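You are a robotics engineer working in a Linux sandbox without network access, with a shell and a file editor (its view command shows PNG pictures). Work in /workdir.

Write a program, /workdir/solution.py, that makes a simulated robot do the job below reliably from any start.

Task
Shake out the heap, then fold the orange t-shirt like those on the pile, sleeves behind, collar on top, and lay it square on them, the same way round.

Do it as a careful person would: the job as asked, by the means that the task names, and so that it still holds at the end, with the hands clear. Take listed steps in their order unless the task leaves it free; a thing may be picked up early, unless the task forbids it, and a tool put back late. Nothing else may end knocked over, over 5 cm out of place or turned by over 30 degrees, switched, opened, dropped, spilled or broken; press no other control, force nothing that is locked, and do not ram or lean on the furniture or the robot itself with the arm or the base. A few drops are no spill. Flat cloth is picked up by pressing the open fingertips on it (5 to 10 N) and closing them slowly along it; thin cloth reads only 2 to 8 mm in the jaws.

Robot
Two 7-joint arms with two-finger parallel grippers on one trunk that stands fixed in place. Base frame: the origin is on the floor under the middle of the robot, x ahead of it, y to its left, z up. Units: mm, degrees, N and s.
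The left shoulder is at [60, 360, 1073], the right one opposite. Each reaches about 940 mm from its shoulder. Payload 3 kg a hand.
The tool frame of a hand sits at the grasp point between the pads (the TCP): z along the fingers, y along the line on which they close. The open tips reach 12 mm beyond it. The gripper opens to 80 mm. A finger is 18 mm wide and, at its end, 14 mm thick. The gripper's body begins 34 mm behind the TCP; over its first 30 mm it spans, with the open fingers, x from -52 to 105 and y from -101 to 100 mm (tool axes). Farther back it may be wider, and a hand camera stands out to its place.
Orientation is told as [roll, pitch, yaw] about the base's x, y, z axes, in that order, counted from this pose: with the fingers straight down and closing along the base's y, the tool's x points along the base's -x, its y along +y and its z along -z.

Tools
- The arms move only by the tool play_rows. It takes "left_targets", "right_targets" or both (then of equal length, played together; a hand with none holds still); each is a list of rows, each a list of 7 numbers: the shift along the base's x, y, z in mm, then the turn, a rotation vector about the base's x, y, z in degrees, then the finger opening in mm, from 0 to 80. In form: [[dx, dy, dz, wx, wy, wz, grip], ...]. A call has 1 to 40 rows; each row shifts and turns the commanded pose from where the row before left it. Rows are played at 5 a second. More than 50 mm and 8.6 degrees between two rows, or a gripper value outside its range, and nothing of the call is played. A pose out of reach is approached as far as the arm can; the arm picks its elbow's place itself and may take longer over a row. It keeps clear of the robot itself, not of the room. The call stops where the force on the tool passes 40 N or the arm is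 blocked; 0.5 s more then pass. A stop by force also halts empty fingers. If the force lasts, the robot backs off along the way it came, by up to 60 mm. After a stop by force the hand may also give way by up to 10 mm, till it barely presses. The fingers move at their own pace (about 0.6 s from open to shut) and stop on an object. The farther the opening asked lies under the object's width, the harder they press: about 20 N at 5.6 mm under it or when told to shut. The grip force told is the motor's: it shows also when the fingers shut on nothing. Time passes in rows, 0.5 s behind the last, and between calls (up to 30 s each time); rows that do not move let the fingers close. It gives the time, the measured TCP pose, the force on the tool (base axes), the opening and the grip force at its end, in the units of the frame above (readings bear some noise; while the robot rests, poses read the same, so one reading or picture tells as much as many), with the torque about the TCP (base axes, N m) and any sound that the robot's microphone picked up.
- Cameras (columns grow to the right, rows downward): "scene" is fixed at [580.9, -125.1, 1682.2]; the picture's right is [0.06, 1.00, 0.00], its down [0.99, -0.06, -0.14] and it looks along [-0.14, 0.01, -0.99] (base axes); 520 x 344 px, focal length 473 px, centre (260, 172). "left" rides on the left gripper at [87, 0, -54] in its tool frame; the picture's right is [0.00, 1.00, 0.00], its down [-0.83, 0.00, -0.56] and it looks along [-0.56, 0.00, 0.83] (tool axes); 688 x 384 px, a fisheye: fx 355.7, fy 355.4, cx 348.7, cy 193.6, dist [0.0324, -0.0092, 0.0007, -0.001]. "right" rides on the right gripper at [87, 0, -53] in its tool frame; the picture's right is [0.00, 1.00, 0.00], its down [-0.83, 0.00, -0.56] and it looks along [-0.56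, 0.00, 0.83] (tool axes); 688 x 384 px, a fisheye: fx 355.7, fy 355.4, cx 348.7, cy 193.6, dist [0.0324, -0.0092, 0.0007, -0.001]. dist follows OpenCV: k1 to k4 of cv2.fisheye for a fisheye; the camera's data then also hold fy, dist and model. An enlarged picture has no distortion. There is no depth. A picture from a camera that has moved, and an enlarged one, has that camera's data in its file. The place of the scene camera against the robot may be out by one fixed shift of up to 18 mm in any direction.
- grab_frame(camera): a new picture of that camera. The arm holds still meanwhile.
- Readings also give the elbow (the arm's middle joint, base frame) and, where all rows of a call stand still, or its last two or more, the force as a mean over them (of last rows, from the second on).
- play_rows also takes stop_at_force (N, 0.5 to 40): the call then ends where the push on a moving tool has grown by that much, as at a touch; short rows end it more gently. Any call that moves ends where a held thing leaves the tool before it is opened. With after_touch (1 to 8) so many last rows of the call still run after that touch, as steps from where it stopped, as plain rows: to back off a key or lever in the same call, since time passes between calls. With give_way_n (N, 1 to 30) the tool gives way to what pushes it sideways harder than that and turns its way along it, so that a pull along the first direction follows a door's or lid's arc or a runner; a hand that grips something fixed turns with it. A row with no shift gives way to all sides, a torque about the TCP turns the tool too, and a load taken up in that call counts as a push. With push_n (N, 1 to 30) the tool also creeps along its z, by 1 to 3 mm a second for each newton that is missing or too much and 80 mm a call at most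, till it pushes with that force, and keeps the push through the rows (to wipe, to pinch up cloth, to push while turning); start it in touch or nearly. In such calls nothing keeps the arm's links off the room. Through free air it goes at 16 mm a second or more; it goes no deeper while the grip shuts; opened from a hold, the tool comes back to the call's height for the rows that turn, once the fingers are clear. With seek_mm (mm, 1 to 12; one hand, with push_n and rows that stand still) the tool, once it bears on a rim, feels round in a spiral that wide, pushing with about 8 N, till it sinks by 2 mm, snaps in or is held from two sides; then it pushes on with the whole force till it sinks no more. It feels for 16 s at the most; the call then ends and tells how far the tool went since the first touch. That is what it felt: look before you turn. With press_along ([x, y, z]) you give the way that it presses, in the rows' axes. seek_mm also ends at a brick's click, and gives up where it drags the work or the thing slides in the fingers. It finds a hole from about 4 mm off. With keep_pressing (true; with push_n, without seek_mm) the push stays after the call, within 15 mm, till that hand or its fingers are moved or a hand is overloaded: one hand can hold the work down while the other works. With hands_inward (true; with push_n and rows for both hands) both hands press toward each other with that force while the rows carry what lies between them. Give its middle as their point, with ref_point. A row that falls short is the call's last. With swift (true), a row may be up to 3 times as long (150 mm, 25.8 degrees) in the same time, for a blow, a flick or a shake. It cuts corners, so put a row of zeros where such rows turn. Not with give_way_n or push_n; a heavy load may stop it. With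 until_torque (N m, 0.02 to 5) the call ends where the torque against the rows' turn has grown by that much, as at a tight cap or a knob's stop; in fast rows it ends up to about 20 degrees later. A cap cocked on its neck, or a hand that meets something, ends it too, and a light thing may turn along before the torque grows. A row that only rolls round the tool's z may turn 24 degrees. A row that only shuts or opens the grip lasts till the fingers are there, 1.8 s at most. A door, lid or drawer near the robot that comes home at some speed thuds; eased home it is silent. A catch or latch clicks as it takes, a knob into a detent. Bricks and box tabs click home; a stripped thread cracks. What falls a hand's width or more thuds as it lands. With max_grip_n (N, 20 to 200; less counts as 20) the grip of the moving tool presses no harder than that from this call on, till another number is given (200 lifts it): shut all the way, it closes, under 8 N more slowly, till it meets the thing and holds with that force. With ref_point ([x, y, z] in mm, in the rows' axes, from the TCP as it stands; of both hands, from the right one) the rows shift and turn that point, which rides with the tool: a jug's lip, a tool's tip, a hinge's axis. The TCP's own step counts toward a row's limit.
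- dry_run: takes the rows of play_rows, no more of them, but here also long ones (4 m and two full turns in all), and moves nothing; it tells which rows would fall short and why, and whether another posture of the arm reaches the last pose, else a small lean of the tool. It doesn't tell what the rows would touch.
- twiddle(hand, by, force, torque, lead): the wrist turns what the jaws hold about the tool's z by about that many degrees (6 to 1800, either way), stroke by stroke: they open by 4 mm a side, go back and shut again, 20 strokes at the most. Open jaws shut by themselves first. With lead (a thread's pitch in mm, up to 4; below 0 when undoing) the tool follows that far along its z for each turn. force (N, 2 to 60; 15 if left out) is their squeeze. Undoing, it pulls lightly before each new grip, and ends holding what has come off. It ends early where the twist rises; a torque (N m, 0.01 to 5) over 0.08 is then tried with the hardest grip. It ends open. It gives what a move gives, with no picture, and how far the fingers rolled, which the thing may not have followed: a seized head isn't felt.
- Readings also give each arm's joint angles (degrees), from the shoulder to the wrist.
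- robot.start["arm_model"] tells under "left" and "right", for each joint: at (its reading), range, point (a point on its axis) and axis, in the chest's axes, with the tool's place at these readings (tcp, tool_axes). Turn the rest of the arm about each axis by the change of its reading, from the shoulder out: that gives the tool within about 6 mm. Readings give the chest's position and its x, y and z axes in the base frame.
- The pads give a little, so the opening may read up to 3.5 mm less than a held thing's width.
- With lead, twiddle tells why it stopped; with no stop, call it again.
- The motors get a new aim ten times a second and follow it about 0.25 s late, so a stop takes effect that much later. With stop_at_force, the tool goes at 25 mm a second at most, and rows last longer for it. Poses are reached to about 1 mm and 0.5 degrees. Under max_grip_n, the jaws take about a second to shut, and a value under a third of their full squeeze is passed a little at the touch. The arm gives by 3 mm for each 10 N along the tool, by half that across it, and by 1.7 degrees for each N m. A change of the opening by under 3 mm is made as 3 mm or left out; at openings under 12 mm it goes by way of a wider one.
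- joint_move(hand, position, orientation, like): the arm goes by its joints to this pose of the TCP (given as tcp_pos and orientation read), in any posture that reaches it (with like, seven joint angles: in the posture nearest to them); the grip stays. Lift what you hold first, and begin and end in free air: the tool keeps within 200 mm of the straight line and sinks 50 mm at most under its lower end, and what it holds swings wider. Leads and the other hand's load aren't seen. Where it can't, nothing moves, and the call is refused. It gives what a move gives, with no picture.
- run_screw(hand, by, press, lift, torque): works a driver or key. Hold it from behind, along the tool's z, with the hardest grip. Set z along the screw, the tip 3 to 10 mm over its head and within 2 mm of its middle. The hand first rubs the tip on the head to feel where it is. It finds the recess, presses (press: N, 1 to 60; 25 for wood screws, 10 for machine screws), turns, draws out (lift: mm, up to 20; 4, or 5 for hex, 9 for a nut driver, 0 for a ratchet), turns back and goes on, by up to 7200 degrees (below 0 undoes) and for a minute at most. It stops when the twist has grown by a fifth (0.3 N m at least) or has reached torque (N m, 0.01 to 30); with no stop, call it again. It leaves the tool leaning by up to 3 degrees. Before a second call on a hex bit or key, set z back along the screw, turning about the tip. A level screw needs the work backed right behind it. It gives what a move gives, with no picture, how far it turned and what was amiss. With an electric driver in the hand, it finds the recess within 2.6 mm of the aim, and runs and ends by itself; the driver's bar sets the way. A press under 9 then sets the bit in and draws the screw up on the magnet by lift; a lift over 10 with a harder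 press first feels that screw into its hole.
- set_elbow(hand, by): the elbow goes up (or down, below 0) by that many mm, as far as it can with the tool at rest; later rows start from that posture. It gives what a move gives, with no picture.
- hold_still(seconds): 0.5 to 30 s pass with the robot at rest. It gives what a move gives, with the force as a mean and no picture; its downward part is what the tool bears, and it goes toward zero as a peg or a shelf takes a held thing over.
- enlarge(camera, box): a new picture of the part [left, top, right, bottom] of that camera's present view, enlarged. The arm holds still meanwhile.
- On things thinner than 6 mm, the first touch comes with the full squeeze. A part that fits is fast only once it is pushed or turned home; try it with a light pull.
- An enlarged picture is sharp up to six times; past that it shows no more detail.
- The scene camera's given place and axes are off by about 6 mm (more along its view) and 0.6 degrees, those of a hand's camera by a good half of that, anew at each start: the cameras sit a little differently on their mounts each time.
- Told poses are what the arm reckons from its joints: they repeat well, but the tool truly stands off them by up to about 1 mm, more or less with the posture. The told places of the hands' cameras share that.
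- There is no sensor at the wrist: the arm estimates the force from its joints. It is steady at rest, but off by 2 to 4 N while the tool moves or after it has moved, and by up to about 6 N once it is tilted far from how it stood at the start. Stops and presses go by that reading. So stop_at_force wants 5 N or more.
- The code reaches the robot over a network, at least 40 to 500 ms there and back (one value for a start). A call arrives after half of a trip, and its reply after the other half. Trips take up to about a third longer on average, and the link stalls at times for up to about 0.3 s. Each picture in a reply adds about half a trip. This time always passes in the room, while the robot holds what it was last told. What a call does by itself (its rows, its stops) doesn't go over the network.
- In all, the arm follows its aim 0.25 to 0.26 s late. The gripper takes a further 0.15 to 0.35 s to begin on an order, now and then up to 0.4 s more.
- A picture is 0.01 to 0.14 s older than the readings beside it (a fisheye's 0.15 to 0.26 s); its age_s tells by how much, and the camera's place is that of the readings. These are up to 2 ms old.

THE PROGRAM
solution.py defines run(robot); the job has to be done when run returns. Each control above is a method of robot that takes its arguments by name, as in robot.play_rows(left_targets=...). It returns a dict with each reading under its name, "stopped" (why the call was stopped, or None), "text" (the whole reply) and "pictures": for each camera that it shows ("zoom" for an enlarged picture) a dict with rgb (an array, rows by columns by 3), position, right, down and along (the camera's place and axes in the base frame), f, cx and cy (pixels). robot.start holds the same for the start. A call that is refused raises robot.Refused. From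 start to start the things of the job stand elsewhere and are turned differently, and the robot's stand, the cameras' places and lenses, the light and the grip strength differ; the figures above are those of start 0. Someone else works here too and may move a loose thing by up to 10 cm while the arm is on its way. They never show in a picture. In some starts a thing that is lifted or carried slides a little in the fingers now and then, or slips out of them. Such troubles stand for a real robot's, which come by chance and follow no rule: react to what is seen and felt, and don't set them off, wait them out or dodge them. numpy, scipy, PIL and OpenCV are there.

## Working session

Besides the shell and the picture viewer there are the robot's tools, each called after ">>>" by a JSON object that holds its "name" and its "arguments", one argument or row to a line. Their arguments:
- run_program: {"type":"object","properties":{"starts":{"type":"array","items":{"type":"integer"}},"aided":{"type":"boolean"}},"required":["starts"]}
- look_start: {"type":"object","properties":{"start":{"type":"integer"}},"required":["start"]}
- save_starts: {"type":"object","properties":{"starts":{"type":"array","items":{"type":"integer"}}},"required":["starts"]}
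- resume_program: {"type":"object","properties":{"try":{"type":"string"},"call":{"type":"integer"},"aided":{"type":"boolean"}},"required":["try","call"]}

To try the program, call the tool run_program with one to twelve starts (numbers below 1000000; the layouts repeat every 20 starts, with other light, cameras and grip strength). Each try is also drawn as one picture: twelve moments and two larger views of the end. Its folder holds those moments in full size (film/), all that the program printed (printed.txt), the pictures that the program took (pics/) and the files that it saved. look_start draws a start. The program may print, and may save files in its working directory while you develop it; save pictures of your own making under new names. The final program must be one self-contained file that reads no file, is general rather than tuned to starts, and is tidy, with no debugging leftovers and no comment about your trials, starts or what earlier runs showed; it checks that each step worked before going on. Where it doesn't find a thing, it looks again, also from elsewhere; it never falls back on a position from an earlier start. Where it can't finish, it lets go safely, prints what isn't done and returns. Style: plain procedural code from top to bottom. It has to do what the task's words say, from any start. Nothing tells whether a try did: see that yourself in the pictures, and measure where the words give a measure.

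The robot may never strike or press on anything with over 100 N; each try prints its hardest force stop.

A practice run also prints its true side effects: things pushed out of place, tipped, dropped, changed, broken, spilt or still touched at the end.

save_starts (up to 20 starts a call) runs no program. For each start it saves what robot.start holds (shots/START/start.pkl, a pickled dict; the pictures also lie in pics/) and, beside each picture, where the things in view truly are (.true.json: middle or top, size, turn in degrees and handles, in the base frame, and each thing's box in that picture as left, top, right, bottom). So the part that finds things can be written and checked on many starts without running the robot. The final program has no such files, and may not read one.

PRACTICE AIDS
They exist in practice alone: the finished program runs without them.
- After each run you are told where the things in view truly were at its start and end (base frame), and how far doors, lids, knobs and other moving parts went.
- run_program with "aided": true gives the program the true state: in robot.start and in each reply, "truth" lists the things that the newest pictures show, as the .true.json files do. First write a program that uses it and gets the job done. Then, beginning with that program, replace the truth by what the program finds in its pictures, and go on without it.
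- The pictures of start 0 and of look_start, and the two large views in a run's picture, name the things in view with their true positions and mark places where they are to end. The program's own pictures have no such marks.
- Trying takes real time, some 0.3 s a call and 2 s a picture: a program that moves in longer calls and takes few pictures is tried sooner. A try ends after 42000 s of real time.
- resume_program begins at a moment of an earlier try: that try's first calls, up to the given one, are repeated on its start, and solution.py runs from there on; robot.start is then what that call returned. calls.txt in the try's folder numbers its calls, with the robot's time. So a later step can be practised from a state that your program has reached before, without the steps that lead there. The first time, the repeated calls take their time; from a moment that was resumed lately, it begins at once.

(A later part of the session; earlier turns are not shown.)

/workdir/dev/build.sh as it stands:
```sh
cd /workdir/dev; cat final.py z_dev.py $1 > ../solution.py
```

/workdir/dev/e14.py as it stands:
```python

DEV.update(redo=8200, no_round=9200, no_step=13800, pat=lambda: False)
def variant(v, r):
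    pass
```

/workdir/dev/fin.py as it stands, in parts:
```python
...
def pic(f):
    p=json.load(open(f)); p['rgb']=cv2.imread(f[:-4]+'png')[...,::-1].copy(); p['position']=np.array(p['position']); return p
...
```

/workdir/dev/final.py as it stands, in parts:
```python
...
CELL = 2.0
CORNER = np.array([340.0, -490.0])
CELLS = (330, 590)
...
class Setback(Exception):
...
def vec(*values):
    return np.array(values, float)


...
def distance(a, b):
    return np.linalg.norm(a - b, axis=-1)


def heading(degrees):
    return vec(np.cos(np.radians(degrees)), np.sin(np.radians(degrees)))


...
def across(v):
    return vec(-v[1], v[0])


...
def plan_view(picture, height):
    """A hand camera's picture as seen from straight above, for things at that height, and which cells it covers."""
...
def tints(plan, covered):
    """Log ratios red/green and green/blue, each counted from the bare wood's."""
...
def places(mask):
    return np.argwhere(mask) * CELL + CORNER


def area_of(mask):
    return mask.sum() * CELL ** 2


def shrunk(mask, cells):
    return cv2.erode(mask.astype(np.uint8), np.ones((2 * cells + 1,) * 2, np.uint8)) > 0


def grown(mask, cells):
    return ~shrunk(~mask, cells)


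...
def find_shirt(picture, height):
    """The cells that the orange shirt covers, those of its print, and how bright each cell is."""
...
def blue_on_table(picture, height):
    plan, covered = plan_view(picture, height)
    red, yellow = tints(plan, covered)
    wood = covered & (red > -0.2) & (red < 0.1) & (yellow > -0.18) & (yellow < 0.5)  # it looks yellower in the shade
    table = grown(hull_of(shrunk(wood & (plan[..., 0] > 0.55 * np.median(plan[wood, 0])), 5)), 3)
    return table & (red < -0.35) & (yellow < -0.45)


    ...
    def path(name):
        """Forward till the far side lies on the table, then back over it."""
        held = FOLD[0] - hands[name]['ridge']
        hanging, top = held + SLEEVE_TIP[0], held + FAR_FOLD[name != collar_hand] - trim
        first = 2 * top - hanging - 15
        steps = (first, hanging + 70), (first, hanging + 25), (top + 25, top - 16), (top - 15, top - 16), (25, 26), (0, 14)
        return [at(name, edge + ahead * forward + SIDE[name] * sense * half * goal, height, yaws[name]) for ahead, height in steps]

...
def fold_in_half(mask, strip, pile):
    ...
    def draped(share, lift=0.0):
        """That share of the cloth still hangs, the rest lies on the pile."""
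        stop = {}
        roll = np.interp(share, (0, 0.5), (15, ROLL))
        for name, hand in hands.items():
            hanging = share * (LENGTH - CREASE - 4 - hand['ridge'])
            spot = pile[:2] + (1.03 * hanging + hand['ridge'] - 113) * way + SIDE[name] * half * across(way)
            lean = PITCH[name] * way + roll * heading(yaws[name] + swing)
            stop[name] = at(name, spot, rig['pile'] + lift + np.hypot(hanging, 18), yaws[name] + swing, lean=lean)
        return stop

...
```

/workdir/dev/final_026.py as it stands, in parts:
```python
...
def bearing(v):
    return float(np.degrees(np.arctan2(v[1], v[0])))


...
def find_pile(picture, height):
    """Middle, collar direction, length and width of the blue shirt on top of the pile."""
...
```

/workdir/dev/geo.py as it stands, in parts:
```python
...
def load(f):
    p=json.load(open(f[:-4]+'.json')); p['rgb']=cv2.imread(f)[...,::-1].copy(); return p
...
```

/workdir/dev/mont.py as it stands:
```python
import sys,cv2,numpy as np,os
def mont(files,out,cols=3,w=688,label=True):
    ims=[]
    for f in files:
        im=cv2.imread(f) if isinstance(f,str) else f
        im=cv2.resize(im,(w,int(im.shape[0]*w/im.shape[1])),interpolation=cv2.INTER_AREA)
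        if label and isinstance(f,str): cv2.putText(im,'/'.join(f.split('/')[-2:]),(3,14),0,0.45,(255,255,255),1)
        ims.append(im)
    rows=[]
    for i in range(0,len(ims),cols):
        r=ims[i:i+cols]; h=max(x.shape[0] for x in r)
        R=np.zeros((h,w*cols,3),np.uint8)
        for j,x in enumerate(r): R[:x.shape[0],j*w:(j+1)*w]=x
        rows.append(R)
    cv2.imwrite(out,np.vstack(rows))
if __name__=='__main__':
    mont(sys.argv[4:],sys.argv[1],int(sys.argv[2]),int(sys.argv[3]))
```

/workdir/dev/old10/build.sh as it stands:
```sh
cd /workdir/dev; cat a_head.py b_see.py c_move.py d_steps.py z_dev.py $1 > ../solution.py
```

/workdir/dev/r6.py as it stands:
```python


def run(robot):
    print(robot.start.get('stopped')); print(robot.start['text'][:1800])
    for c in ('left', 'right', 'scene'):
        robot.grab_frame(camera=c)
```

```bash
cd /workdir; cmp solution.py dev/final_026.py && echo "solution = 026"; diff dev/final_026.py dev/final.py; ls shots | wc -l; cat > dev/p6.py <<'E'
import sys; sys.path.insert(0,'/workdir/dev')
from fin import *
from multiprocessing import Pool
def one(f):
    p=pic(f); tr=json.load(open(f[:-4]+'true.json'))['things']; name=f.split('/')[-3]+f.split('_')[-1][0]
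    try: plan,cov=plan_view(p,782); red,yel=tints(plan,cov)
    except Setback: return name,None,None,None
    i,j=np.indices(CELLS); XY=np.dstack([CORNER[0]+i*CELL,CORNER[1]+j*CELL])
    H,W=p['rgb'].shape[:2]; pile=shirt=None
    for t in tr:
        if t['name'].startswith('folded') and t['centre'][2]>765:
            w=heading(t['yaw']+90); q=(XY-t['centre'][:2])@np.array([w,across(w)]).T
            inside=(np.abs(q[...,0]+10)<80)&(np.abs(q[...,1])<72)&~((q[...,0]<10)&(np.abs(q[...,1])<60))&cov
            if inside.sum()>500:
                raw=(red<-0.35)&(yel<-0.45); b=blue_on_table(p,782)
                pile=(raw[inside].mean(),b[inside].mean(),np.median(red[inside]),np.median(yel[inside]),area_of(b&(XY[...,0]<395)))
        if t['name'].startswith('small'):
            b=t['box']
            if b[0]>0 and b[1]>0 and b[2]<W and b[3]<H-60:
                try:
                    m=find_shirt(p,765)['mask']; pl,cv=plan_view(p,765); r,y=tints(pl,cv)
                    shirt=(area_of(m),distance(places(m).mean(0),vec(*t['centre'][:2])),np.percentile(r[shrunk(m,3)],3),np.percentile(r[cv&~grown(m,25)&(XY[...,0]>430)&(np.abs(XY[...,1]+100)<300)],99.5))
                except Setback: shirt=(0,999,0,0)
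    return name,True,pile,shirt
fs=sorted(f for c in ('left','right') for f in glob.glob('/workdir/shots/*/pics/000_%s.json'%c))
with Pool(4) as P: R=P.map(one,fs)
print(len(R),'no table:',[r[0] for r in R if r[1] is None])
A=[(r[0],r[2]) for r in R if r[2]]; M=np.array([a[1] for a in A]); print('pile views',len(A))
for k,nm in enumerate(('blue share','on-table share','red','yellow','mat area')): print('  ',nm,np.percentile(M[:,k],[0,5,50,95,100]).round(2))
print([(a[0],np.round(a[1],2).tolist()) for a in A if a[1][1]<0.9 or a[1][4]>300])
A=[(r[0],r[3]) for r in R if r[3]]; M=np.array([a[1] for a in A]); print('heap views',len(A))
for k,nm in enumerate(('area','off','shirt red 3%','wood red 99.5%')): print('  ',nm,np.percentile(M[:,k],[0,5,50,95,100]).round(2))
print([(a[0],np.round(a[1],2).tolist()) for a in A if a[1][1]>45 or a[1][3]>0.13])
E
python3 dev/p6.py
```

```text
solution = 026
122a123,126
> def grown(mask, cells):
>     return ~shrunk(~mask, cells)
> 
> 
176,177c180,181
<     wood = covered & (red > -0.2) & (red < 0.1) & (np.abs(yellow) < 0.18)
<     table = hull_of(largest_patch(shrunk(wood & (plan[..., 0] > 0.55 * np.median(plan[wood, 0])), 2)))
---
>     wood = covered & (red > -0.2) & (red < 0.1) & (yellow > -0.18) & (yellow < 0.5)  # it looks yellower in the shade
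>     table = grown(hull_of(shrunk(wood & (plan[..., 0] > 0.55 * np.median(plan[wood, 0])), 5)), 3)
199c203
<     plain = shrunk(mask, 5) & shrunk(~hull_of(shirt['print']), 4)
---
>     plain = shrunk(mask, 5) & ~grown(hull_of(shirt['print']), 4)
836a841
>         rig['place'] = goal
959,960c964,965
<     around = ~hull_of(shirt['mask'])
<     uncovered = blue_on_table(picture, height) & shrunk(around, 11) & ~shrunk(around, 22)
---
>     covered = hull_of(shirt['mask'])
>     uncovered = blue_on_table(picture, height) & grown(covered, 22) & ~grown(covered, 11)
100
200 no table: []
pile views 50
   blue share [0.97 0.98 1.   1.   1.  ]
   on-table share [0.56 0.77 1.   1.   1.  ]
   red [-0.62 -0.61 -0.48 -0.44 -0.38]
   yellow [-0.78 -0.7  -0.57 -0.53 -0.5 ]
   mat area [0. 0. 0. 0. 0.]
[('0l', [1.0, 0.56, -0.49, -0.57, 0.0]), ('1l', [1.0, 0.89, -0.5, -0.57, 0.0]), ('5018l', [1.0, 0.76, -0.62, -0.78, 0.0]), ('5020l', [1.0, 0.77, -0.43, -0.52, 0.0]), ('5035l', [1.0, 0.78, -0.49, -0.62, 0.0]), ('5065l', [1.0, 0.87, -0.48, -0.55, 0.0])]
heap views 163
   area [26176.  28010.4 32380.  38384.  40064. ]
   off [ 0.53  1.68  8.09 20.78 26.31]
   shirt red 3% [0.17 0.19 0.25 0.29 0.31]
   wood red 99.5% [0.03 0.04 0.07 0.25 0.37]
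[('14r', [32200.0, 17.29, 0.2, 0.29]), ('17r', [31312.0, 3.14, 0.28, 0.25]), ('3r', [31488.0, 3.6, 0.26, 0.24]), ('4l', [30160.0, 17.24, 0.21, 0.21]), ('4r', [31764.0, 1.64, 0.27, 0.32]), ('5001l', [35764.0, 17.99, 0.28, 0.14]), ('5001r', [34168.0, 18.17, 0.26, 0.26]), ('5003l', [36952.0, 10.03, 0.24, 0.15]), ('5007l', [29996.0, 1.38, 0.28, 0.29]), ('5007r', [38260.0, 8.54, 0.25, 0.16]), ('5009r', [33604.0, 8.08, 0.26, 0.21]), ('5016r', [30852.0, 2.37, 0.21, 0.24]), ('5017l', [27544.0, 3.32, 0.2, 0.15]), ('5017r', [29344.0, 6.28, 0.27, 0.25]), ('5023r', [31060.0, 7.19, 0.25, 0.19]), ('5025l', [30920.0, 2.82, 0.21, 0.17]), ('5026r', [30056.0, 7.6, 0.23, 0.13]), ('5034l', [30452.0, 10.95, 0.22, 0.27]), ('5034r', [28884.0, 5.84, 0.23, 0.23]), ('5043l', [33796.0, 7.12, 0.22, 0.14]), ('5043r', [36284.0, 9.41, 0.27, 0.17]), ('5045r', [35264.0, 4.72, 0.23, 0.16]), ('5057l', [28112.0, 8.75, 0.19, 0.14]), ('5059r', [32260.0, 3.21, 0.28, 0.23]), ('5060l', [35816.0, 12.76, 0.21, 0.14]), ('5060r', [33068.0, 6.25, 0.25, 0.19]), ('5061r', [38348.0, 22.3, 0.23, 0.16]), ('5062l', [32264.0, 7.11, 0.22, 0.14]), ('5062r', [29416.0, 10.69, 0.24, 0.13]), ('5064l', [29064.0, 4.36, 0.24, 0.19]), ('5071l', [28404.0, 8.82, 0.21, 0.15]), ('5071r', [35696.0, 1.17, 0.28, 0.22]), ('5078l', [31372.0, 14.79, 0.19, 0.26]), ('5078r', [33316.0, 6.58, 0.27, 0.37])]
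```

```bash
cd /workdir; cat > dev/p7.py <<'E'
import sys; sys.path.insert(0,'/workdir/dev')
from fin import *
from multiprocessing import Pool
O={}; exec(open('/workdir/dev/final_026.py').read(),O)
def one(f):
    p=pic(f)
    if not 1100<p['position'][2]<1270 or f.split('/')[-1].startswith('000'): return None
    plan,cov=plan_view(p,776); red,yel=tints(plan,cov)
    try: new=find_pile(p,776)
    except Setback: new=None
    try: old=O['find_pile'](p,776)
    except O['Setback']: old=None
    name=f.split('/')[-3]+'/'+f.split('/')[-1][:3]
    st=None
    if new:
        i,j=np.indices(CELLS); XY=np.dstack([CORNER[0]+i*CELL,CORNER[1]+j*CELL]); q=(XY-new[0])@np.array([new[1],across(new[1])]).T
        cloth=(np.abs(q[...,0]+5)<85)&(np.abs(q[...,1])<75)&~((q[...,0]<15)&(np.abs(q[...,1])<62))
        pr=(q[...,0]<15)&(q[...,0]>-80)&(np.abs(q[...,1])<62); white=shrunk(pr&(plan[...,2]>np.percentile(plan[pr,2],93)),1)
        st=(np.percentile(red[cloth],98),np.percentile(yel[cloth],98),np.median(red[white]) if white.any() else np.nan,np.median(yel[white]) if white.any() else np.nan)
    return name,old,new,st
fs=sorted(f for b in ('019','021','024','026') for f in glob.glob('/workdir/runs/%s_start*/pics/*_left.json'%b))
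with Pool(4) as P: R=[r for r in P.map(one,fs) if r]
for n,o,w,st in R:
    if (o is None)!=(w is None) or (o and (distance(o[0],w[0])>1.5 or abs(o[2]-w[2])>2 or abs(o[3]-w[3])>2 or o[1]@w[1]<0.999)):
        print(n,'old',o and (o[0].round(),round(bearing(o[1])),round(o[2]),round(o[3])),'new',w and (w[0].round(),round(bearing(w[1])),round(w[2]),round(w[3])))
M=np.array([r[3] for r in R if r[3]]); print(len(M))
for k,nm in enumerate(('cloth red 98%','cloth yellow 98%','white red','white yellow')): print(nm,np.nanpercentile(M[:,k],[0,3,25,50,75,97,100]).round(2))
print('worst',sorted([(round(float(r[3][0]),2),round(float(r[3][1]),2),round(float(r[3][2]),2),r[0]) for r in R if r[3]],reverse=True)[:8])
print('worst white',sorted([(round(float(r[3][2]),2),round(float(r[3][3]),2),round(float(r[3][0]),2),r[0]) for r in R if r[3] and np.isfinite(r[3][2])])[:8])
E
python3 dev/p7.py
```

```text
026_start132/121 old None new (array([524., 399.]), -14, 215, 179)
026_start132/125 old None new (array([522., 399.]), -13, 214, 179)
026_start132/128 old None new (array([524., 399.]), -13, 215, 179)
026_start132/131 old None new (array([524., 398.]), -15, 216, 183)
026_start132/134 old None new (array([525., 398.]), -14, 216, 183)
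026_start132/142 old None new (array([524., 399.]), -14, 215, 179)
026_start132/145 old None new (array([522., 400.]), -14, 214, 179)
026_start132/149 old None new (array([524., 399.]), -13, 215, 179)
026_start132/152 old None new (array([524., 397.]), -14, 215, 183)
026_start132/155 old None new (array([526., 398.]), -14, 216, 183)
151
cloth red 98% [-0.74 -0.7  -0.58 -0.55 -0.51 -0.46 -0.45]
cloth yellow 98% [-0.78 -0.77 -0.67 -0.63 -0.61 -0.57 -0.56]
white red [-0.21 -0.18 -0.18 -0.16 -0.16 -0.15 -0.14]
white yellow [-0.42 -0.41 -0.34 -0.31 -0.3  -0.28 -0.27]
worst [(-0.45, -0.56, -0.15, '021_start115/580'), (-0.45, -0.56, -0.16, '021_start115/588'), (-0.45, -0.56, -0.16, '021_start115/574'), (-0.45, -0.57, -0.18, '021_start123/098'), (-0.45, -0.57, nan, '021_start123/105'), (-0.46, -0.58, -0.19, '021_start123/113'), (-0.47, -0.57, -0.15, '026_start136/138'), (-0.47, -0.57, -0.15, '026_start136/123')]
worst white [(-0.21, -0.32, -0.52, '026_start141/098'), (-0.19, -0.38, -0.65, '026_start138/159'), (-0.19, -0.34, -0.58, '024_start131/233'), (-0.19, -0.34, -0.58, '024_start131/351'), (-0.19, -0.33, -0.46, '021_start123/113'), (-0.18, -0.42, -0.64, '024_start143/078'), (-0.18, -0.42, -0.64, '024_start143/087'), (-0.18, -0.41, -0.62, '024_start127/213')]
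```

```bash
cd /workdir; sed -i 's/return table & (red < -0.35) & (yellow < -0.45)/return table \& (red < -0.32) \& (yellow < -0.42)/' dev/final.py; grep -n "return table" dev/final.py; python3 dev/p7.py | grep -v start132 | head -12; (python3 dev/fin2.py 024; python3 dev/fin2.py 026) > /tmp/f.txt; python3 - <<'E'
import re,numpy as np
R=[]
for l in open('/tmp/f.txt'):
    p=l.split('|'); v=[[float(x.replace(' ','')) for x in re.findall(r'[+-] ?(?:\d+|nan)',p[k])] for k in (1,2)]
    if all(len(a)==4 for a in v) and np.isfinite(v).all(): R.append((l[:3],v))
print(len(R)); V=np.array([r[1] for r in R])
print('mean blue',V[:,0].mean(0).round(1),'green',V[:,1].mean(0).round(1)); print('sd',V[:,0].std(0).round(1))
for da in (0,2,3,4,6):
    for dc in (0,-2):
        W=V+np.array([da,-da,dc,-dc]); print(da,dc,'blue worst',np.sort(np.abs(W[:,0]).max(1))[-3:],'green worst',np.sort(np.abs(W[:,1]).max(1))[-4:])
E
head -12 /tmp/f.txt | cut -c1-150
```

```text
182:    return table & (red < -0.32) & (yellow < -0.42)
024_start128/397 old (array([596., 275.]), 0, 211, 173) new (array([597., 275.]), 0, 213, 177)
024_start142/070 old (array([646., 444.]), 0, 215, 179) new (array([646., 446.]), -2, 214, 180)
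026_start151/167 old (array([555., 384.]), -1, 211, 177) new (array([556., 384.]), -1, 213, 177)
151
cloth red 98% [-0.74 -0.7  -0.58 -0.55 -0.51 -0.46 -0.45]
cloth yellow 98% [-0.78 -0.77 -0.67 -0.63 -0.61 -0.57 -0.56]
white red [-0.21 -0.18 -0.18 -0.16 -0.16 -0.15 -0.14]
white yellow [-0.42 -0.41 -0.34 -0.31 -0.3  -0.28 -0.27]
worst [(-0.45, -0.56, -0.15, '021_start115/580'), (-0.45, -0.56, -0.16, '021_start115/588'), (-0.45, -0.56, -0.16, '021_start115/574'), (-0.45, -0.57, -0.18, '021_start123/098'), (-0.45, -0.57, nan, '021_start123/105'), (-0.46, -0.58, -0.19, '021_start123/113'), (-0.47, -0.57, -0.15, '026_start136/138'), (-0.47, -0.57, -0.15, '026_start136/123')]
worst white [(-0.21, -0.32, -0.52, '026_start141/098'), (-0.19, -0.38, -0.65, '026_start138/159'), (-0.19, -0.34, -0.58, '024_start131/233'), (-0.19, -0.34, -0.58, '024_start131/351'), (-0.19, -0.33, -0.46, '021_start123/113'), (-0.18, -0.42, -0.64, '024_start143/087'), (-0.18, -0.42, -0.63, '024_start143/078'), (-0.18, -0.41, -0.62, '024_start127/213')]
20
mean blue [-0.7 -5.4 -6.9  5.6] green [-11.5   5.4   3.6  -4.8]
sd [ 5.4  5.2 10.9  7.6]
0 0 blue worst [18. 21. 22.] green worst [20. 21. 25. 26.]
0 -2 blue worst [20. 23. 24.] green worst [19. 21. 25. 26.]
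2 0 blue worst [18. 21. 22.] green worst [19. 20. 23. 25.]
2 -2 blue worst [20. 23. 24.] green worst [19. 19. 23. 24.]
3 0 blue worst [18. 21. 22.] green worst [19. 20. 22. 25.]
3 -2 blue worst [20. 23. 24.] green worst [18. 19. 22. 23.]
4 0 blue worst [18. 21. 22.] green worst [19. 20. 21. 25.]
4 -2 blue worst [20. 23. 24.] green worst [18. 19. 21. 23.]
6 0 blue worst [20. 21. 22.] green worst [19. 19. 20. 25.]
6 -2 blue worst [20. 23. 24.] green worst [18. 19. 19. 23.]
124 227x192 (seen 214x178) off [ 6 -6] turn +2 | +nan +nan L+nan R+nan | +nan +nan L+nan R+nan | fill 0.930 sticks [9 3 2 9] wr 1.9 ds 1.3 neck +3
125 223x198 (seen 215x178) off [ 4 -7] turn -2 |  -0  -6 L -3 R+10 | -10  +3 L +8 R -1 | fill 0.901 sticks [10  2 14  6] wr 2.4 ds 1.9 neck -4
126 224x197 (seen 214x179) off [  5 -10] turn +1 |  -3  -3 L -1 R +8 | -12  +6 L+12 R -5 | fill 0.923 sticks [10  2  4  8] wr 2.5 ds 1.2 neck +8
127 218x189 (seen 219x182) off [  6 -21] turn +1 |  -1 -10 L-22 R+20 | -12  +1 L-12 R+10 | fill 0.919 sticks [ 6  4  2 13] wr 1.9 ds 2.7 neck -1
128 225x187 (seen 215x177) off [  6 -17] turn -1 |  -5  -1 L-16 R+14 | -15  +9 L -1 R -1 | fill 0.918 sticks [8 4 9 6] wr 2.3 ds 2.2 neck -10
129 221x193 (seen 213x177) off [  5 -15] turn +0 | +nan +nan L+nan R+nan | -18 +10 L +1 R +3 | fill 0.935 sticks [10  4  3  7] wr 2.4 ds 1.5 neck -1
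130 223x185 (seen 216x178) off [ 8 -9] turn -2 |  +3 -10 L-12 R +7 |  -8  +1 L -0 R -5 | fill 0.925 sticks [10  3  5  9] wr 2.0 ds 1.1 neck -4
131 223x181 (seen 216x179) off [  7 -10] turn +1 |  +4 -10 L-10 R +4 |  -8  +1 L -3 R -4 | fill 0.928 sticks [10  6  3  7] wr 4.5 ds 1.5 neck -7
133 217x181 (seen 215x178) off [  6 -12] turn -1 |  -4  -9 L-17 R +8 | -18  +4 L-13 R +4 | fill 0.929 sticks [7 2 6 6] wr 2.6 ds 2.1 neck -6
134 230x195 (seen 217x180) off [  0 -11] turn +2 | +nan +nan L+nan R+nan | +nan +nan L+nan R+nan | fill 0.924 sticks [12  3  3  8] wr 2.9 ds 1.7 neck 
142 221x189 (seen 217x181) off [  5 -13] turn -1 |  +0 -10 L-12 R+11 | -12  +3 L -2 R +1 | fill 0.944 sticks [8 4 6 4] wr 3.2 ds 1.7 neck -1
143 224x184 (seen 215x179) off [  5 -11] turn +4 |  +0  -4 L -7 R +3 |  -6  +2 L +6 R-10 | fill 0.929 sticks [11  5  3  6] wr 2.2 ds 1.3 neck +1
```

```bash
cd /workdir; sed -i "s/hand\['ridge'\] - 113) \* way/hand['ridge'] - 110) * way/" dev/final.py; grep -n "110) \* way" dev/final.py; sh dev/build.sh e14.py; (cd dev; timeout 500 python3 m12.py 0 12 2>&1 | grep -v "felt\|flaws \[\]" | tail -12); cp dev/final.py dev/final_033.py; cp dev/final.py solution.py; python3 -m py_compile solution.py && cmp solution.py dev/final_033.py && echo clean
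```

```text
930:            spot = pile[:2] + (1.03 * hanging + hand['ridge'] - 110) * way + SIDE[name] * half * across(way)
250 s: folding again, since dev
The shirt lies folded on the pile.
   clock 478
== layout 12 hyp 1 up 0
Traceback (most recent call last):
  File "/workdir/dev/m12.py", line 61, in <module>
    for k in map(int,sys.argv[1:]): trial(k,k%4 if k%3 else (k+1)%4,k%2)
                                    ~~~~~^^^^^^^^^^^^^^^^^^^^^^^^^^^^^^^
  File "/workdir/dev/m12.py", line 24, in trial
    G=load(); R=Robot(k); vec=G['vec']; M=R.M={'pile':vec(*PILES[k]),'state':'heap','strips':0}
                                                           ~~~~~^^^
KeyError: 12
clean
```

>>> {"name": "run_program", "arguments": {
  "starts": [147,148,149,150,152,153,154,155,156,157,158,159]
}}

```text
start 147: the program ran to its end; ended at 305 s after 140 calls; force stops 0; side effects: none; picture: runs/037_start147/film.png
truly, at the start (base frame, mm): small t-shirt middle [618.0, -131.0, 772.0], its own corners (two of the hem, then the upper outer ends) [[539.0, -136.0, 741.0], [611.0, -127.0, 741.0], [667.0, -229.0, 741.0], [563.0, -54.0, 741.0]], the middle of its top edge [702.0, -153.0, 745.0], 21% lying open; folded t-shirt middle [643.0, 455.0, 771.0], turned -111.0 degrees; folded t-shirt middle [648.0, 448.0, 750.0], turned -113.0 degrees
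truly, at the end (base frame, mm): small t-shirt middle [635.0, 439.0, 796.0], its own corners (two of the hem, then the upper outer ends) [[705.0, 460.0, 786.0], [699.0, 365.0, 783.0], [704.0, 468.0, 798.0], [678.0, 435.0, 789.0]], the middle of its top edge [744.0, 400.0, 764.0], 29% lying open; folded t-shirt middle [631.0, 452.0, 771.0], turned -109.0 degrees; folded t-shirt middle [638.0, 440.0, 750.0], turned -109.0 degrees; purple towel middle [908.0, 522.0, 758.0], its own corners [[886.0, 590.0, 743.0], [816.0, 443.0, 743.0], [1026.0, 425.0, 743.0], [906.0, 577.0, 788.0]], 32% lying open
The shirt lies folded on the pile.

start 148: the program ran to its end; ended at 345 s after 154 calls; force stops 2, the hardest at 40 N; side effects: none; picture: runs/037_start148/film.png
truly, at the start (base frame, mm): small t-shirt middle [615.0, -127.0, 775.0], its own corners (two of the hem, then the upper outer ends) [[622.0, -83.0, 741.0], [642.0, -133.0, 742.0], [624.0, -243.0, 741.0], [557.0, -87.0, 741.0]], the middle of its top edge [614.0, -156.0, 796.0], 18% lying open; folded t-shirt middle [625.0, 437.0, 771.0], turned -63.0 degrees
truly, at the end (base frame, mm): small t-shirt middle [612.0, 421.0, 794.0], its own corners (two of the hem, then the upper outer ends) [[669.0, 483.0, 786.0], [698.0, 451.0, 784.0], [654.0, 475.0, 799.0], [668.0, 405.0, 806.0]], the middle of its top edge [707.0, 481.0, 783.0], 28% lying open; folded t-shirt middle [610.0, 423.0, 771.0], turned -61.0 degrees; folded t-shirt middle [627.0, 415.0, 750.0], turned -61.0 degrees; purple towel middle [908.0, 523.0, 758.0], its own corners [[886.0, 590.0, 743.0], [816.0, 443.0, 743.0], [1026.0, 425.0, 743.0], [906.0, 577.0, 788.0]], 32% lying open
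The shirt lies folded on the pile.

start 149: the program ran to its end; ended at 920 s after 438 calls; force stops 0; side effects: none; picture: runs/037_start149/film.png
truly, at the start (base frame, mm): small t-shirt middle [615.0, -153.0, 775.0], its own corners (two of the hem, then the upper outer ends) [[608.0, -197.0, 741.0], [588.0, -147.0, 742.0], [605.0, -38.0, 741.0], [673.0, -193.0, 741.0]], the middle of its top edge [616.0, -124.0, 797.0], 18% lying open
truly, at the end (base frame, mm): small t-shirt middle [581.0, 408.0, 795.0], its own corners (two of the hem, then the upper outer ends) [[667.0, 397.0, 785.0], [656.0, 361.0, 786.0], [657.0, 432.0, 798.0], [617.0, 382.0, 786.0]], the middle of its top edge [697.0, 406.0, 782.0], 29% lying open; folded t-shirt middle [593.0, 400.0, 750.0], turned -96.0 degrees; purple towel middle [908.0, 522.0, 758.0], its own corners [[886.0, 590.0, 743.0], [816.0, 443.0, 743.0], [1026.0, 425.0, 743.0], [906.0, 577.0, 788.0]], 32% lying open
252 s: folding again, since its size is not that of the pile
631 s: folding again, since it is not smooth
The shirt lies folded on the pile.

start 150: the program ran to its end; ended at 448 s after 187 calls; force stops 0; side effects: none; picture: runs/037_start150/film.png
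truly, at the start (base frame, mm): small t-shirt middle [615.0, -127.0, 775.0], its own corners (two of the hem, then the upper outer ends) [[622.0, -83.0, 741.0], [642.0, -133.0, 742.0], [624.0, -243.0, 741.0], [557.0, -87.0, 741.0]], the middle of its top edge [614.0, -156.0, 796.0], 18% lying open; folded t-shirt middle [621.0, 396.0, 771.0], turned -69.0 degrees; folded t-shirt middle [634.0, 394.0, 750.0], turned -72.0 degrees
truly, at the end (base frame, mm): small t-shirt middle [610.0, 391.0, 795.0], its own corners (two of the hem, then the upper outer ends) [[684.0, 434.0, 784.0], [704.0, 383.0, 789.0], [661.0, 406.0, 794.0], [685.0, 365.0, 798.0]], the middle of its top edge [714.0, 444.0, 777.0], 27% lying open; folded t-shirt middle [609.0, 387.0, 771.0], turned -66.0 degrees; folded t-shirt middle [623.0, 380.0, 750.0], turned -66.0 degrees; purple towel middle [908.0, 523.0, 758.0], its own corners [[886.0, 590.0, 743.0], [816.0, 443.0, 743.0], [1026.0, 425.0, 743.0], [906.0, 577.0, 788.0]], 32% lying open
The shirt lies folded on the pile.

start 152: the program ran to its end; ended at 241 s after 109 calls; force stops 0; side effects: none; picture: runs/037_start152/film.png
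truly, at the start (base frame, mm): small t-shirt middle [612.0, -149.0, 772.0], its own corners (two of the hem, then the upper outer ends) [[691.0, -145.0, 741.0], [619.0, -154.0, 741.0], [563.0, -51.0, 741.0], [667.0, -226.0, 741.0]], the middle of its top edge [528.0, -127.0, 745.0], 20% lying open
truly, at the end (base frame, mm): small t-shirt middle [567.0, 456.0, 795.0], its own corners (two of the hem, then the upper outer ends) [[634.0, 463.0, 790.0], [650.0, 417.0, 787.0], [614.0, 473.0, 798.0], [607.0, 455.0, 788.0]], the middle of its top edge [681.0, 435.0, 781.0], 29% lying open; folded t-shirt middle [569.0, 464.0, 771.0], turned -100.0 degrees; folded t-shirt middle [577.0, 447.0, 750.0], turned -100.0 degrees; purple towel middle [908.0, 523.0, 758.0], its own corners [[886.0, 590.0, 743.0], [816.0, 443.0, 743.0], [1026.0, 425.0, 743.0], [906.0, 577.0, 788.0]], 32% lying open
The shirt lies folded on the pile.

start 153: the program ran to its end; ended at 253 s after 117 calls; force stops 0; side effects: none; picture: runs/037_start153/film.png
truly, at the start (base frame, mm): small t-shirt middle [618.0, -131.0, 772.0], its own corners (two of the hem, then the upper outer ends) [[539.0, -135.0, 741.0], [611.0, -126.0, 741.0], [667.0, -229.0, 741.0], [563.0, -54.0, 741.0]], the middle of its top edge [702.0, -153.0, 745.0], 21% lying open; folded t-shirt middle [647.0, 392.0, 771.0], turned -81.0 degrees; folded t-shirt middle [660.0, 392.0, 750.0], turned -83.0 degrees
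truly, at the end (base frame, mm): small t-shirt middle [644.0, 383.0, 795.0], its own corners (two of the hem, then the upper outer ends) [[718.0, 417.0, 790.0], [726.0, 391.0, 787.0], [684.0, 404.0, 798.0], [678.0, 358.0, 795.0]], the middle of its top edge [753.0, 407.0, 778.0], 27% lying open; folded t-shirt middle [639.0, 385.0, 771.0], turned -79.0 degrees; folded t-shirt middle [653.0, 383.0, 750.0], turned -79.0 degrees; purple towel middle [908.0, 523.0, 758.0], its own corners [[886.0, 590.0, 743.0], [816.0, 443.0, 743.0], [1026.0, 425.0, 743.0], [906.0, 577.0, 788.0]], 32% lying open
The shirt lies folded on the pile.

start 154: the program ran to its end; ended at 559 s after 251 calls; force stops 0; side effects: none; picture: runs/037_start154/film.png
truly, at the start (base frame, mm): small t-shirt middle [612.0, -149.0, 772.0], its own corners (two of the hem, then the upper outer ends) [[691.0, -145.0, 741.0], [619.0, -154.0, 741.0], [563.0, -51.0, 741.0], [667.0, -226.0, 741.0]], the middle of its top edge [528.0, -127.0, 745.0], 20% lying open
truly, at the end (base frame, mm): small t-shirt middle [617.0, 496.0, 794.0], its own corners (two of the hem, then the upper outer ends) [[703.0, 515.0, 790.0], [697.0, 438.0, 786.0], [654.0, 512.0, 798.0], [657.0, 494.0, 792.0]], the middle of its top edge [730.0, 480.0, 783.0], 29% lying open; folded t-shirt middle [623.0, 498.0, 771.0], turned -101.0 degrees; folded t-shirt middle [630.0, 481.0, 750.0], turned -101.0 degrees; purple towel middle [908.0, 523.0, 758.0], its own corners [[886.0, 590.0, 743.0], [816.0, 443.0, 743.0], [1026.0, 425.0, 743.0], [906.0, 577.0, 788.0]], 32% lying open
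231 s: folding again, since it is not smooth
The shirt lies folded on the pile.

start 155: the program ran to its end; ended at 266 s after 123 calls; force stops 0; side effects: none; picture: runs/037_start155/film.png
truly, at the start (base frame, mm): small t-shirt middle [618.0, -131.0, 772.0], its own corners (two of the hem, then the upper outer ends) [[539.0, -136.0, 741.0], [611.0, -127.0, 741.0], [667.0, -229.0, 741.0], [563.0, -54.0, 741.0]], the middle of its top edge [702.0, -153.0, 745.0], 21% lying open
truly, at the end (base frame, mm): small t-shirt middle [613.0, 481.0, 797.0], its own corners (two of the hem, then the upper outer ends) [[666.0, 472.0, 796.0], [671.0, 466.0, 786.0], [657.0, 490.0, 801.0], [664.0, 457.0, 797.0]], the middle of its top edge [726.0, 472.0, 774.0], 26% lying open; folded t-shirt middle [608.0, 489.0, 771.0], turned -98.0 degrees; purple towel middle [908.0, 522.0, 758.0], its own corners [[886.0, 590.0, 743.0], [816.0, 443.0, 743.0], [1026.0, 425.0, 743.0], [906.0, 577.0, 788.0]], 32% lying open
The shirt lies folded on the pile.

start 156: the program ran to its end; ended at 286 s after 130 calls; force stops 0; side effects: none; picture: runs/037_start156/film.png
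truly, at the start (base frame, mm): small t-shirt middle [615.0, -127.0, 775.0], its own corners (two of the hem, then the upper outer ends) [[622.0, -83.0, 741.0], [642.0, -133.0, 742.0], [624.0, -243.0, 741.0], [557.0, -87.0, 741.0]], the middle of its top edge [614.0, -157.0, 796.0], 18% lying open; folded t-shirt middle [588.0, 393.0, 771.0], turned -97.0 degrees; folded t-shirt middle [597.0, 378.0, 750.0], turned -100.0 degrees
truly, at the end (base frame, mm): small t-shirt middle [584.0, 385.0, 797.0], its own corners (two of the hem, then the upper outer ends) [[622.0, 392.0, 784.0], [646.0, 368.0, 783.0], [616.0, 377.0, 790.0], [644.0, 344.0, 794.0]], the middle of its top edge [703.0, 372.0, 765.0], 28% lying open; folded t-shirt middle [582.0, 386.0, 771.0], turned -95.0 degrees; folded t-shirt middle [591.0, 375.0, 750.0], turned -96.0 degrees; purple towel middle [908.0, 522.0, 758.0], its own corners [[886.0, 590.0, 743.0], [816.0, 443.0, 743.0], [1026.0, 425.0, 743.0], [906.0, 577.0, 788.0]], 32% lying open
The shirt lies folded on the pile.

start 157: the program ran to its end; ended at 742 s after 322 calls; force stops 1, the hardest at 40 N; side effects: none; picture: runs/037_start157/film.png
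truly, at the start (base frame, mm): small t-shirt middle [615.0, -127.0, 775.0], its own corners (two of the hem, then the upper outer ends) [[622.0, -83.0, 741.0], [642.0, -133.0, 742.0], [624.0, -243.0, 741.0], [557.0, -87.0, 741.0]], the middle of its top edge [614.0, -156.0, 796.0], 18% lying open; folded t-shirt middle [604.0, 434.0, 771.0], turned -64.0 degrees; folded t-shirt middle [616.0, 429.0, 750.0], turned -66.0 degrees
truly, at the end (base frame, mm): small t-shirt middle [590.0, 409.0, 796.0], its own corners (two of the hem, then the upper outer ends) [[664.0, 450.0, 789.0], [673.0, 415.0, 791.0], [641.0, 457.0, 799.0], [629.0, 416.0, 794.0]], the middle of its top edge [691.0, 462.0, 782.0], 29% lying open; folded t-shirt middle [587.0, 419.0, 771.0], turned -62.0 degrees; folded t-shirt middle [601.0, 413.0, 750.0], turned -61.0 degrees; purple towel middle [908.0, 523.0, 758.0], its own corners [[886.0, 590.0, 743.0], [816.0, 443.0, 743.0], [1026.0, 425.0, 743.0], [906.0, 577.0, 788.0]], 32% lying open
195 s: the shirt does not hang out to its full length
424 s: folding again, since its collar is not in the middle on top
The shirt lies folded on the pile.

start 158: the program ran to its end; ended at 1211 s after 536 calls; force stops 2, the hardest at 64 N; side effects: none; picture: runs/037_start158/film.png
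truly, at the start (base frame, mm): small t-shirt middle [615.0, -127.0, 775.0], its own corners (two of the hem, then the upper outer ends) [[622.0, -83.0, 741.0], [642.0, -133.0, 742.0], [624.0, -243.0, 741.0], [557.0, -87.0, 741.0]], the middle of its top edge [614.0, -156.0, 796.0], 18% lying open; folded t-shirt middle [624.0, 391.0, 771.0], turned -79.0 degrees; folded t-shirt middle [637.0, 392.0, 750.0], turned -81.0 degrees
truly, at the end (base frame, mm): small t-shirt middle [619.0, 363.0, 795.0], its own corners (two of the hem, then the upper outer ends) [[668.0, 382.0, 783.0], [692.0, 336.0, 788.0], [679.0, 402.0, 792.0], [661.0, 370.0, 786.0]], the middle of its top edge [726.0, 400.0, 766.0], 28% lying open; folded t-shirt middle [606.0, 378.0, 771.0], turned -76.0 degrees; folded t-shirt middle [617.0, 376.0, 750.0], turned -77.0 degrees; purple towel middle [908.0, 523.0, 758.0], its own corners [[886.0, 590.0, 743.0], [816.0, 443.0, 743.0], [1026.0, 425.0, 743.0], [906.0, 577.0, 788.0]], 32% lying open
131 s: a move was stopped: stopped in row 1 (right hand): the force on the tool passed its limit at 64 N (the readings are from after the stop); the commanded pose is now the measured one
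861 s: folding again, since its size is not that of the pile and its collar is not in the middle on top
994 s: the shirt does not hang out to its full length
The shirt lies folded on the pile.

start 159: the program ran to its end; ended at 339 s after 153 calls; force stops 0; side effects: none; picture: runs/037_start159/film.png
truly, at the start (base frame, mm): small t-shirt middle [615.0, -127.0, 775.0], its own corners (two of the hem, then the upper outer ends) [[622.0, -83.0, 741.0], [642.0, -133.0, 742.0], [624.0, -243.0, 741.0], [557.0, -87.0, 741.0]], the middle of its top edge [614.0, -157.0, 796.0], 18% lying open; folded t-shirt middle [618.0, 387.0, 771.0], turned -94.0 degrees; folded t-shirt middle [628.0, 374.0, 750.0], turned -96.0 degrees
truly, at the end (base frame, mm): small t-shirt middle [611.0, 368.0, 795.0], its own corners (two of the hem, then the upper outer ends) [[700.0, 410.0, 790.0], [694.0, 370.0, 787.0], [684.0, 408.0, 792.0], [662.0, 333.0, 805.0]], the middle of its top edge [720.0, 373.0, 782.0], 27% lying open; folded t-shirt middle [608.0, 379.0, 771.0], turned -92.0 degrees; folded t-shirt middle [621.0, 369.0, 750.0], turned -91.0 degrees; purple towel middle [908.0, 522.0, 758.0], its own corners [[886.0, 590.0, 743.0], [816.0, 443.0, 743.0], [1026.0, 425.0, 743.0], [906.0, 577.0, 788.0]], 32% lying open
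The shirt lies folded on the pile.
```

```bash
cd /workdir; cmp solution.py dev/final_033.py && echo "solution = batch 037 version"; cat > dev/true_037.txt <<'E'
147 631 452 -109 638 440 -109
148 610 423 -61 627 415 -61
149 nan nan nan 593 400 -96
150 609 387 -66 623 380 -66
152 569 464 -100 577 447 -100
153 639 385 -79 653 383 -79
154 623 498 -101 630 481 -101
155 608 489 -98 nan nan nan
156 582 386 -95 591 375 -96
157 587 419 -62 601 413 -61
158 606 378 -76 617 376 -77
159 608 379 -92 621 369 -91
E
python3 dev/fin2.py 037
```

```text
solution = batch 037 version
147 217x185 (seen 214x177) off [ 11 -13] turn -2 |  +6 -18 L-17 R+12 |  -5  -8 L -8 R +3 | fill 0.939 sticks [11  4  5  4] wr 2.4 ds 1.3 neck -1
148 226x202 (seen 218x181) off [ 8 -7] turn +1 |  +4  -8 L +5 R +6 |  -7  +3 L+20 R -9 | fill 0.896 sticks [12  4  6 15] wr 2.5 ds 1.3 neck +8
149 228x194 (seen 217x180) off [ 5 -6] turn +1 | +nan +nan L+nan R+nan | -11  +9 L+16 R-11 | fill 0.927 sticks [8 5 3 7] wr 1.8 ds 1.7 neck +3
150 223x182 (seen 214x178) off [10  6] turn -2 |  +3 -11 L +6 R-14 |  -7  -1 L+18 R-26 | fill 0.930 sticks [14  2  6  4] wr 3.1 ds 1.6 neck +5
152 220x189 (seen 212x176) off [  7 -12] turn +1 |  -1  -8 L-12 R+11 | -12  +3 L +3 R -4 | fill 0.945 sticks [8 5 3 3] wr 2.0 ds 1.9 neck -1
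153 219x186 (seen 217x181) off [11 -5] turn +1 |  +8 -19 L -4 R -0 |  -6  -5 L +1 R -5 | fill 0.937 sticks [9 3 5 4] wr 3.2 ds 1.0 neck +3
154 228x195 (seen 217x181) off [ 4 -8] turn -1 |  -5  +3 L -2 R +8 | -15 +13 L+13 R -8 | fill 0.938 sticks [9 3 4 5] wr 2.7 ds 1.0 neck +11
155 221x176 (seen 216x179) off [ 14 -10] turn +0 | +12 -20 L-14 R +1 | +nan +nan L+nan R+nan | fill 0.936 sticks [10  3  3  6] wr 2.7 ds 1.8 neck +2
156 227x179 (seen 214x178) off [12 -3] turn +2 |  +8 -12 L -2 R -2 |  -2  -1 L +9 R-11 | fill 0.934 sticks [11  7  4  3] wr 2.5 ds 1.3 neck -8
157 225x197 (seen 215x178) off [  3 -12] turn -1 |  -4  -1 L -6 R+13 | -13  +8 L +5 R +2 | fill 0.923 sticks [12  3  6  5] wr 3.3 ds 1.3 neck -0
158 217x187 (seen 214x178) off [ 13 -17] turn -4 |  +6 -19 L-21 R+19 |  -3  -9 L-16 R+13 | fill 0.918 sticks [7 3 5 5] wr 2.1 ds 1.4 neck +12
159 222x191 (seen 214x177) off [  8 -14] turn +1 |  -2  -4 L-11 R+12 | -16 +10 L -2 R +3 | fill 0.899 sticks [ 9  2  9 10] wr 2.8 ds 1.4 neck +5
```

View /tmp/m.png

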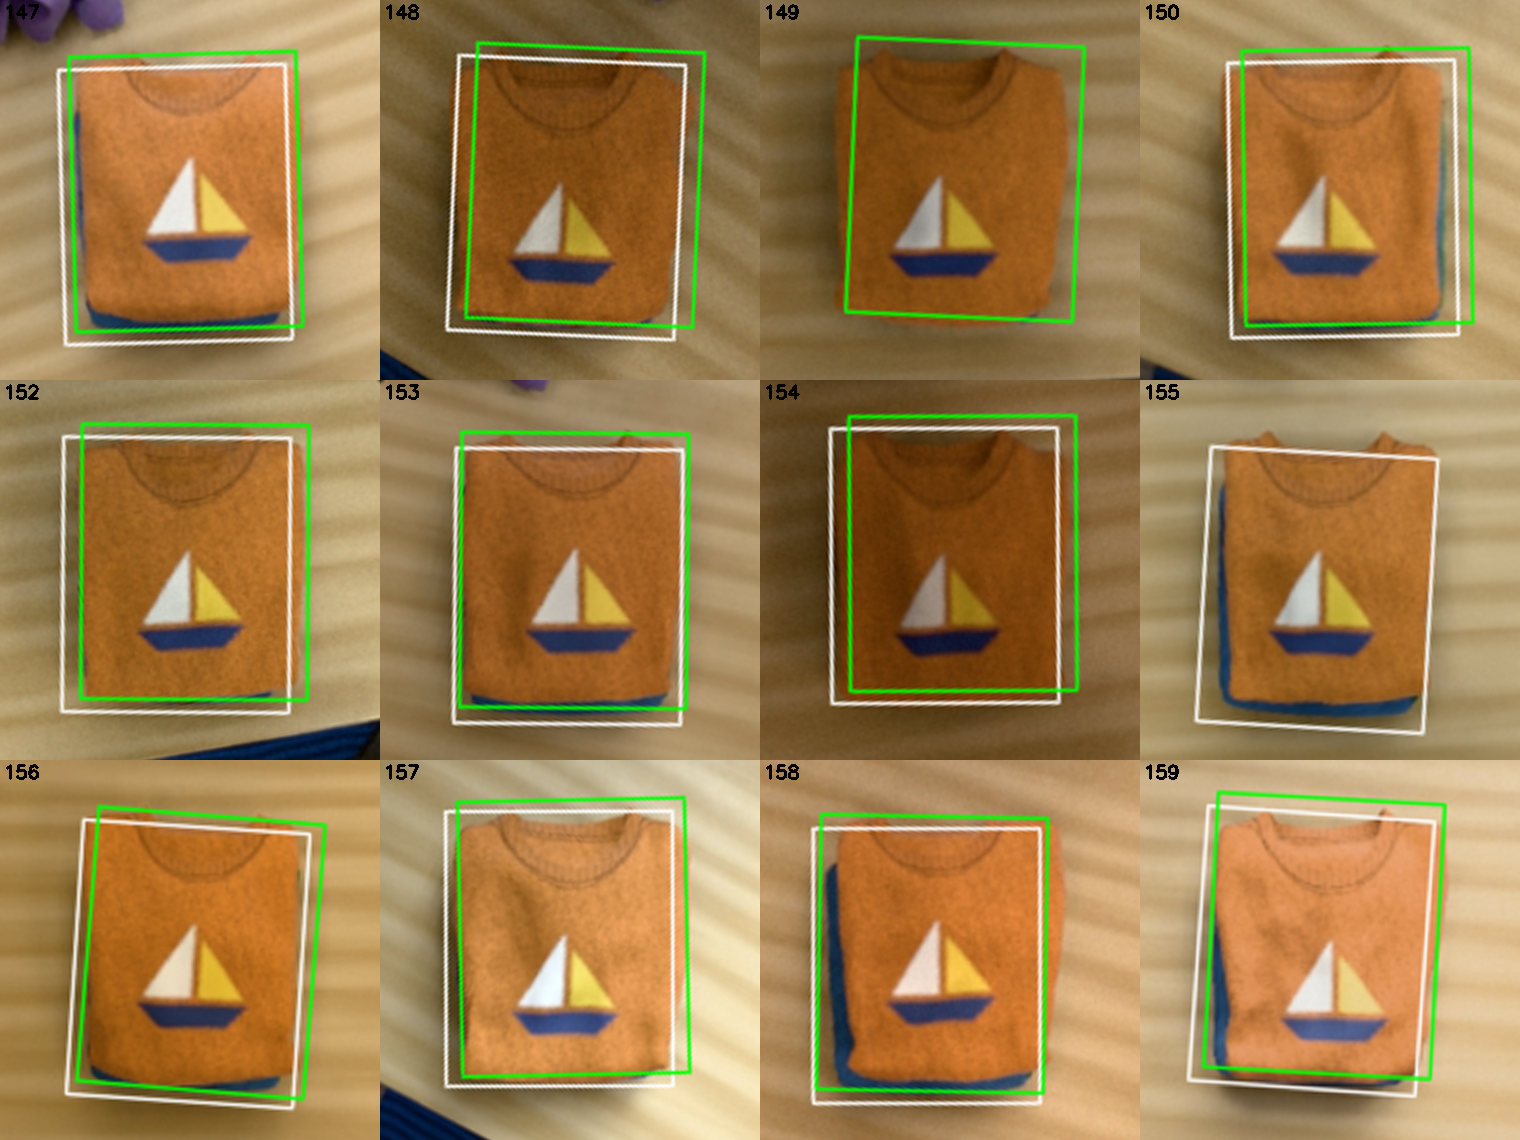

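```bash
cd /workdir; for s in 158 148 157; do echo == $s; python3 - <<E
L=[l.split() for l in open('runs/037_start$s/calls.txt')]
t=0;o=[]
for l in L:
    o.append('%s:%s%.1f'%(l[0],{'play_rows':'','hold_still':'h','grab_frame':'G','joint_move':'J'}[l[3]],float(l[1])-t)+('@%.0f'%float(l[1]) if l[3]=='grab_frame' else '')); t=float(l[1])
print(' '.join(o[:95]))
E
done
```

```text
== 158
1:2.2 2:5.1 3:0.8 4:2.0 5:5.0 6:0.8 7:3.0 8:h1.1 9:G0.1@20 10:2.2 11:1.2 12:2.8 13:0.9 14:4.0 15:2.0 16:4.9 17:G0.1@38 18:2.8 19:2.1 20:2.8 21:1.2 22:3.6 23:1.1 24:5.1 25:2.0 26:4.9 27:G0.1@64 28:2.3 29:1.1 30:9.4 31:1.0 32:3.5 33:2.8 34:3.8 35:2.1 36:2.6 37:h1.0 38:G0.1@94 39:3.4 40:1.5 41:3.1 42:1.0 43:3.1 44:1.9 45:4.2 46:2.6 47:3.0 48:h1.1 49:G0.0@118 50:4.3 51:1.3 52:5.5 53:1.6 54:7.3 55:2.7 56:h1.1 57:G0.1@142 58:3.3 59:1.3 60:3.2 61:1.0 62:3.4 63:2.1 64:4.2 65:2.0 66:2.4 67:J2.1 68:h1.1 69:G0.0@168 70:3.1 71:1.1 72:2.8 73:1.0 74:4.0 75:1.9 76:4.2 77:G0.1@187 78:2.0 79:2.2 80:2.3 81:1.2 82:2.8 83:1.0 84:4.4 85:2.0 86:4.1 87:G0.1@209 88:2.0 89:2.8 90:2.7 91:1.2 92:3.4 93:1.0 94:5.3 95:2.0
== 148
1:2.0 2:4.9 3:0.8 4:2.1 5:5.0 6:0.9 7:2.4 8:h1.2 9:G0.1@19 10:2.4 11:1.2 12:2.8 13:1.1 14:4.8 15:2.8 16:5.1 17:G0.1@40 18:2.9 19:2.2 20:2.4 21:2.0 22:8.5 23:1.2 24:4.8 25:2.0 26:4.3 27:G0.1@70 28:2.2 29:1.2 30:2.8 31:1.1 32:2.9 33:2.2 34:3.9 35:2.8 36:3.2 37:h1.1 38:G0.2@94 39:4.1 40:1.4 41:2.5 42:3.0 43:1.1 44:3.2 45:2.9 46:4.2 47:2.1 48:3.0 49:h1.1 50:G0.2@122 51:3.2 52:1.2 53:3.7 54:1.5 55:3.6 56:2.8 57:4.8 58:2.1 59:2.6 60:h1.2 61:G0.1@149 62:2.9 63:1.2 64:3.3 65:1.0 66:3.6 67:2.8 68:4.1 69:2.7 70:3.1 71:J2.2 72:h1.1 73:G0.2@178 74:3.8 75:1.4 76:3.3 77:1.5 78:3.6 79:2.2 80:4.8 81:1.6 82:3.6 83:h1.2 84:G0.1@205 85:3.7 86:1.2 87:3.7 88:1.5 89:3.7 90:2.8 91:4.4 92:2.8 93:3.4 94:h1.1 95:G0.2@233
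== 157
1:2.0 2:5.1 3:1.0 4:1.7 5:5.1 6:0.8 7:2.4 8:h1.1 9:G0.1@19 10:2.3 11:1.1 12:2.8 13:1.0 14:4.7 15:2.8 16:4.3 17:G0.1@38 18:2.1 19:2.1 20:2.6 21:1.2 22:2.7 23:1.0 24:4.9 25:2.0 26:4.9 27:G0.1@62 28:1.9 29:1.2 30:8.4 31:2.4 32:3.7 33:2.9 34:4.0 35:3.5 36:2.2 37:h1.1 38:G0.1@93 39:3.9 40:1.3 41:14.8 42:1.0 43:4.0 44:2.1 45:4.2 46:2.2 47:2.6 48:h1.1 49:G0.0@131 50:2.3 51:1.4 52:3.4 53:1.0 54:2.9 55:2.0 56:4.2 57:G0.1@148 58:2.0 59:2.2 60:2.2 61:1.1 62:2.8 63:1.5 64:4.3 65:2.0 66:4.2 67:G0.1@170 68:2.0 69:2.2 70:1.3 71:1.2 72:2.8 73:1.0 74:3.7 75:2.0 76:4.1 77:G0.1@191 78:2.1 79:2.1 80:1.6 81:1.6 82:2.2 83:h1.1 84:G0.0@201 85:2.5 86:1.2 87:8.0 88:0.9 89:4.2 90:2.4 91:4.2 92:G0.0@225 93:2.3 94:1.3 95:3.2
```

```bash
cd /workdir; cp dev/r6.py solution.py
```

```text
(no output)
```

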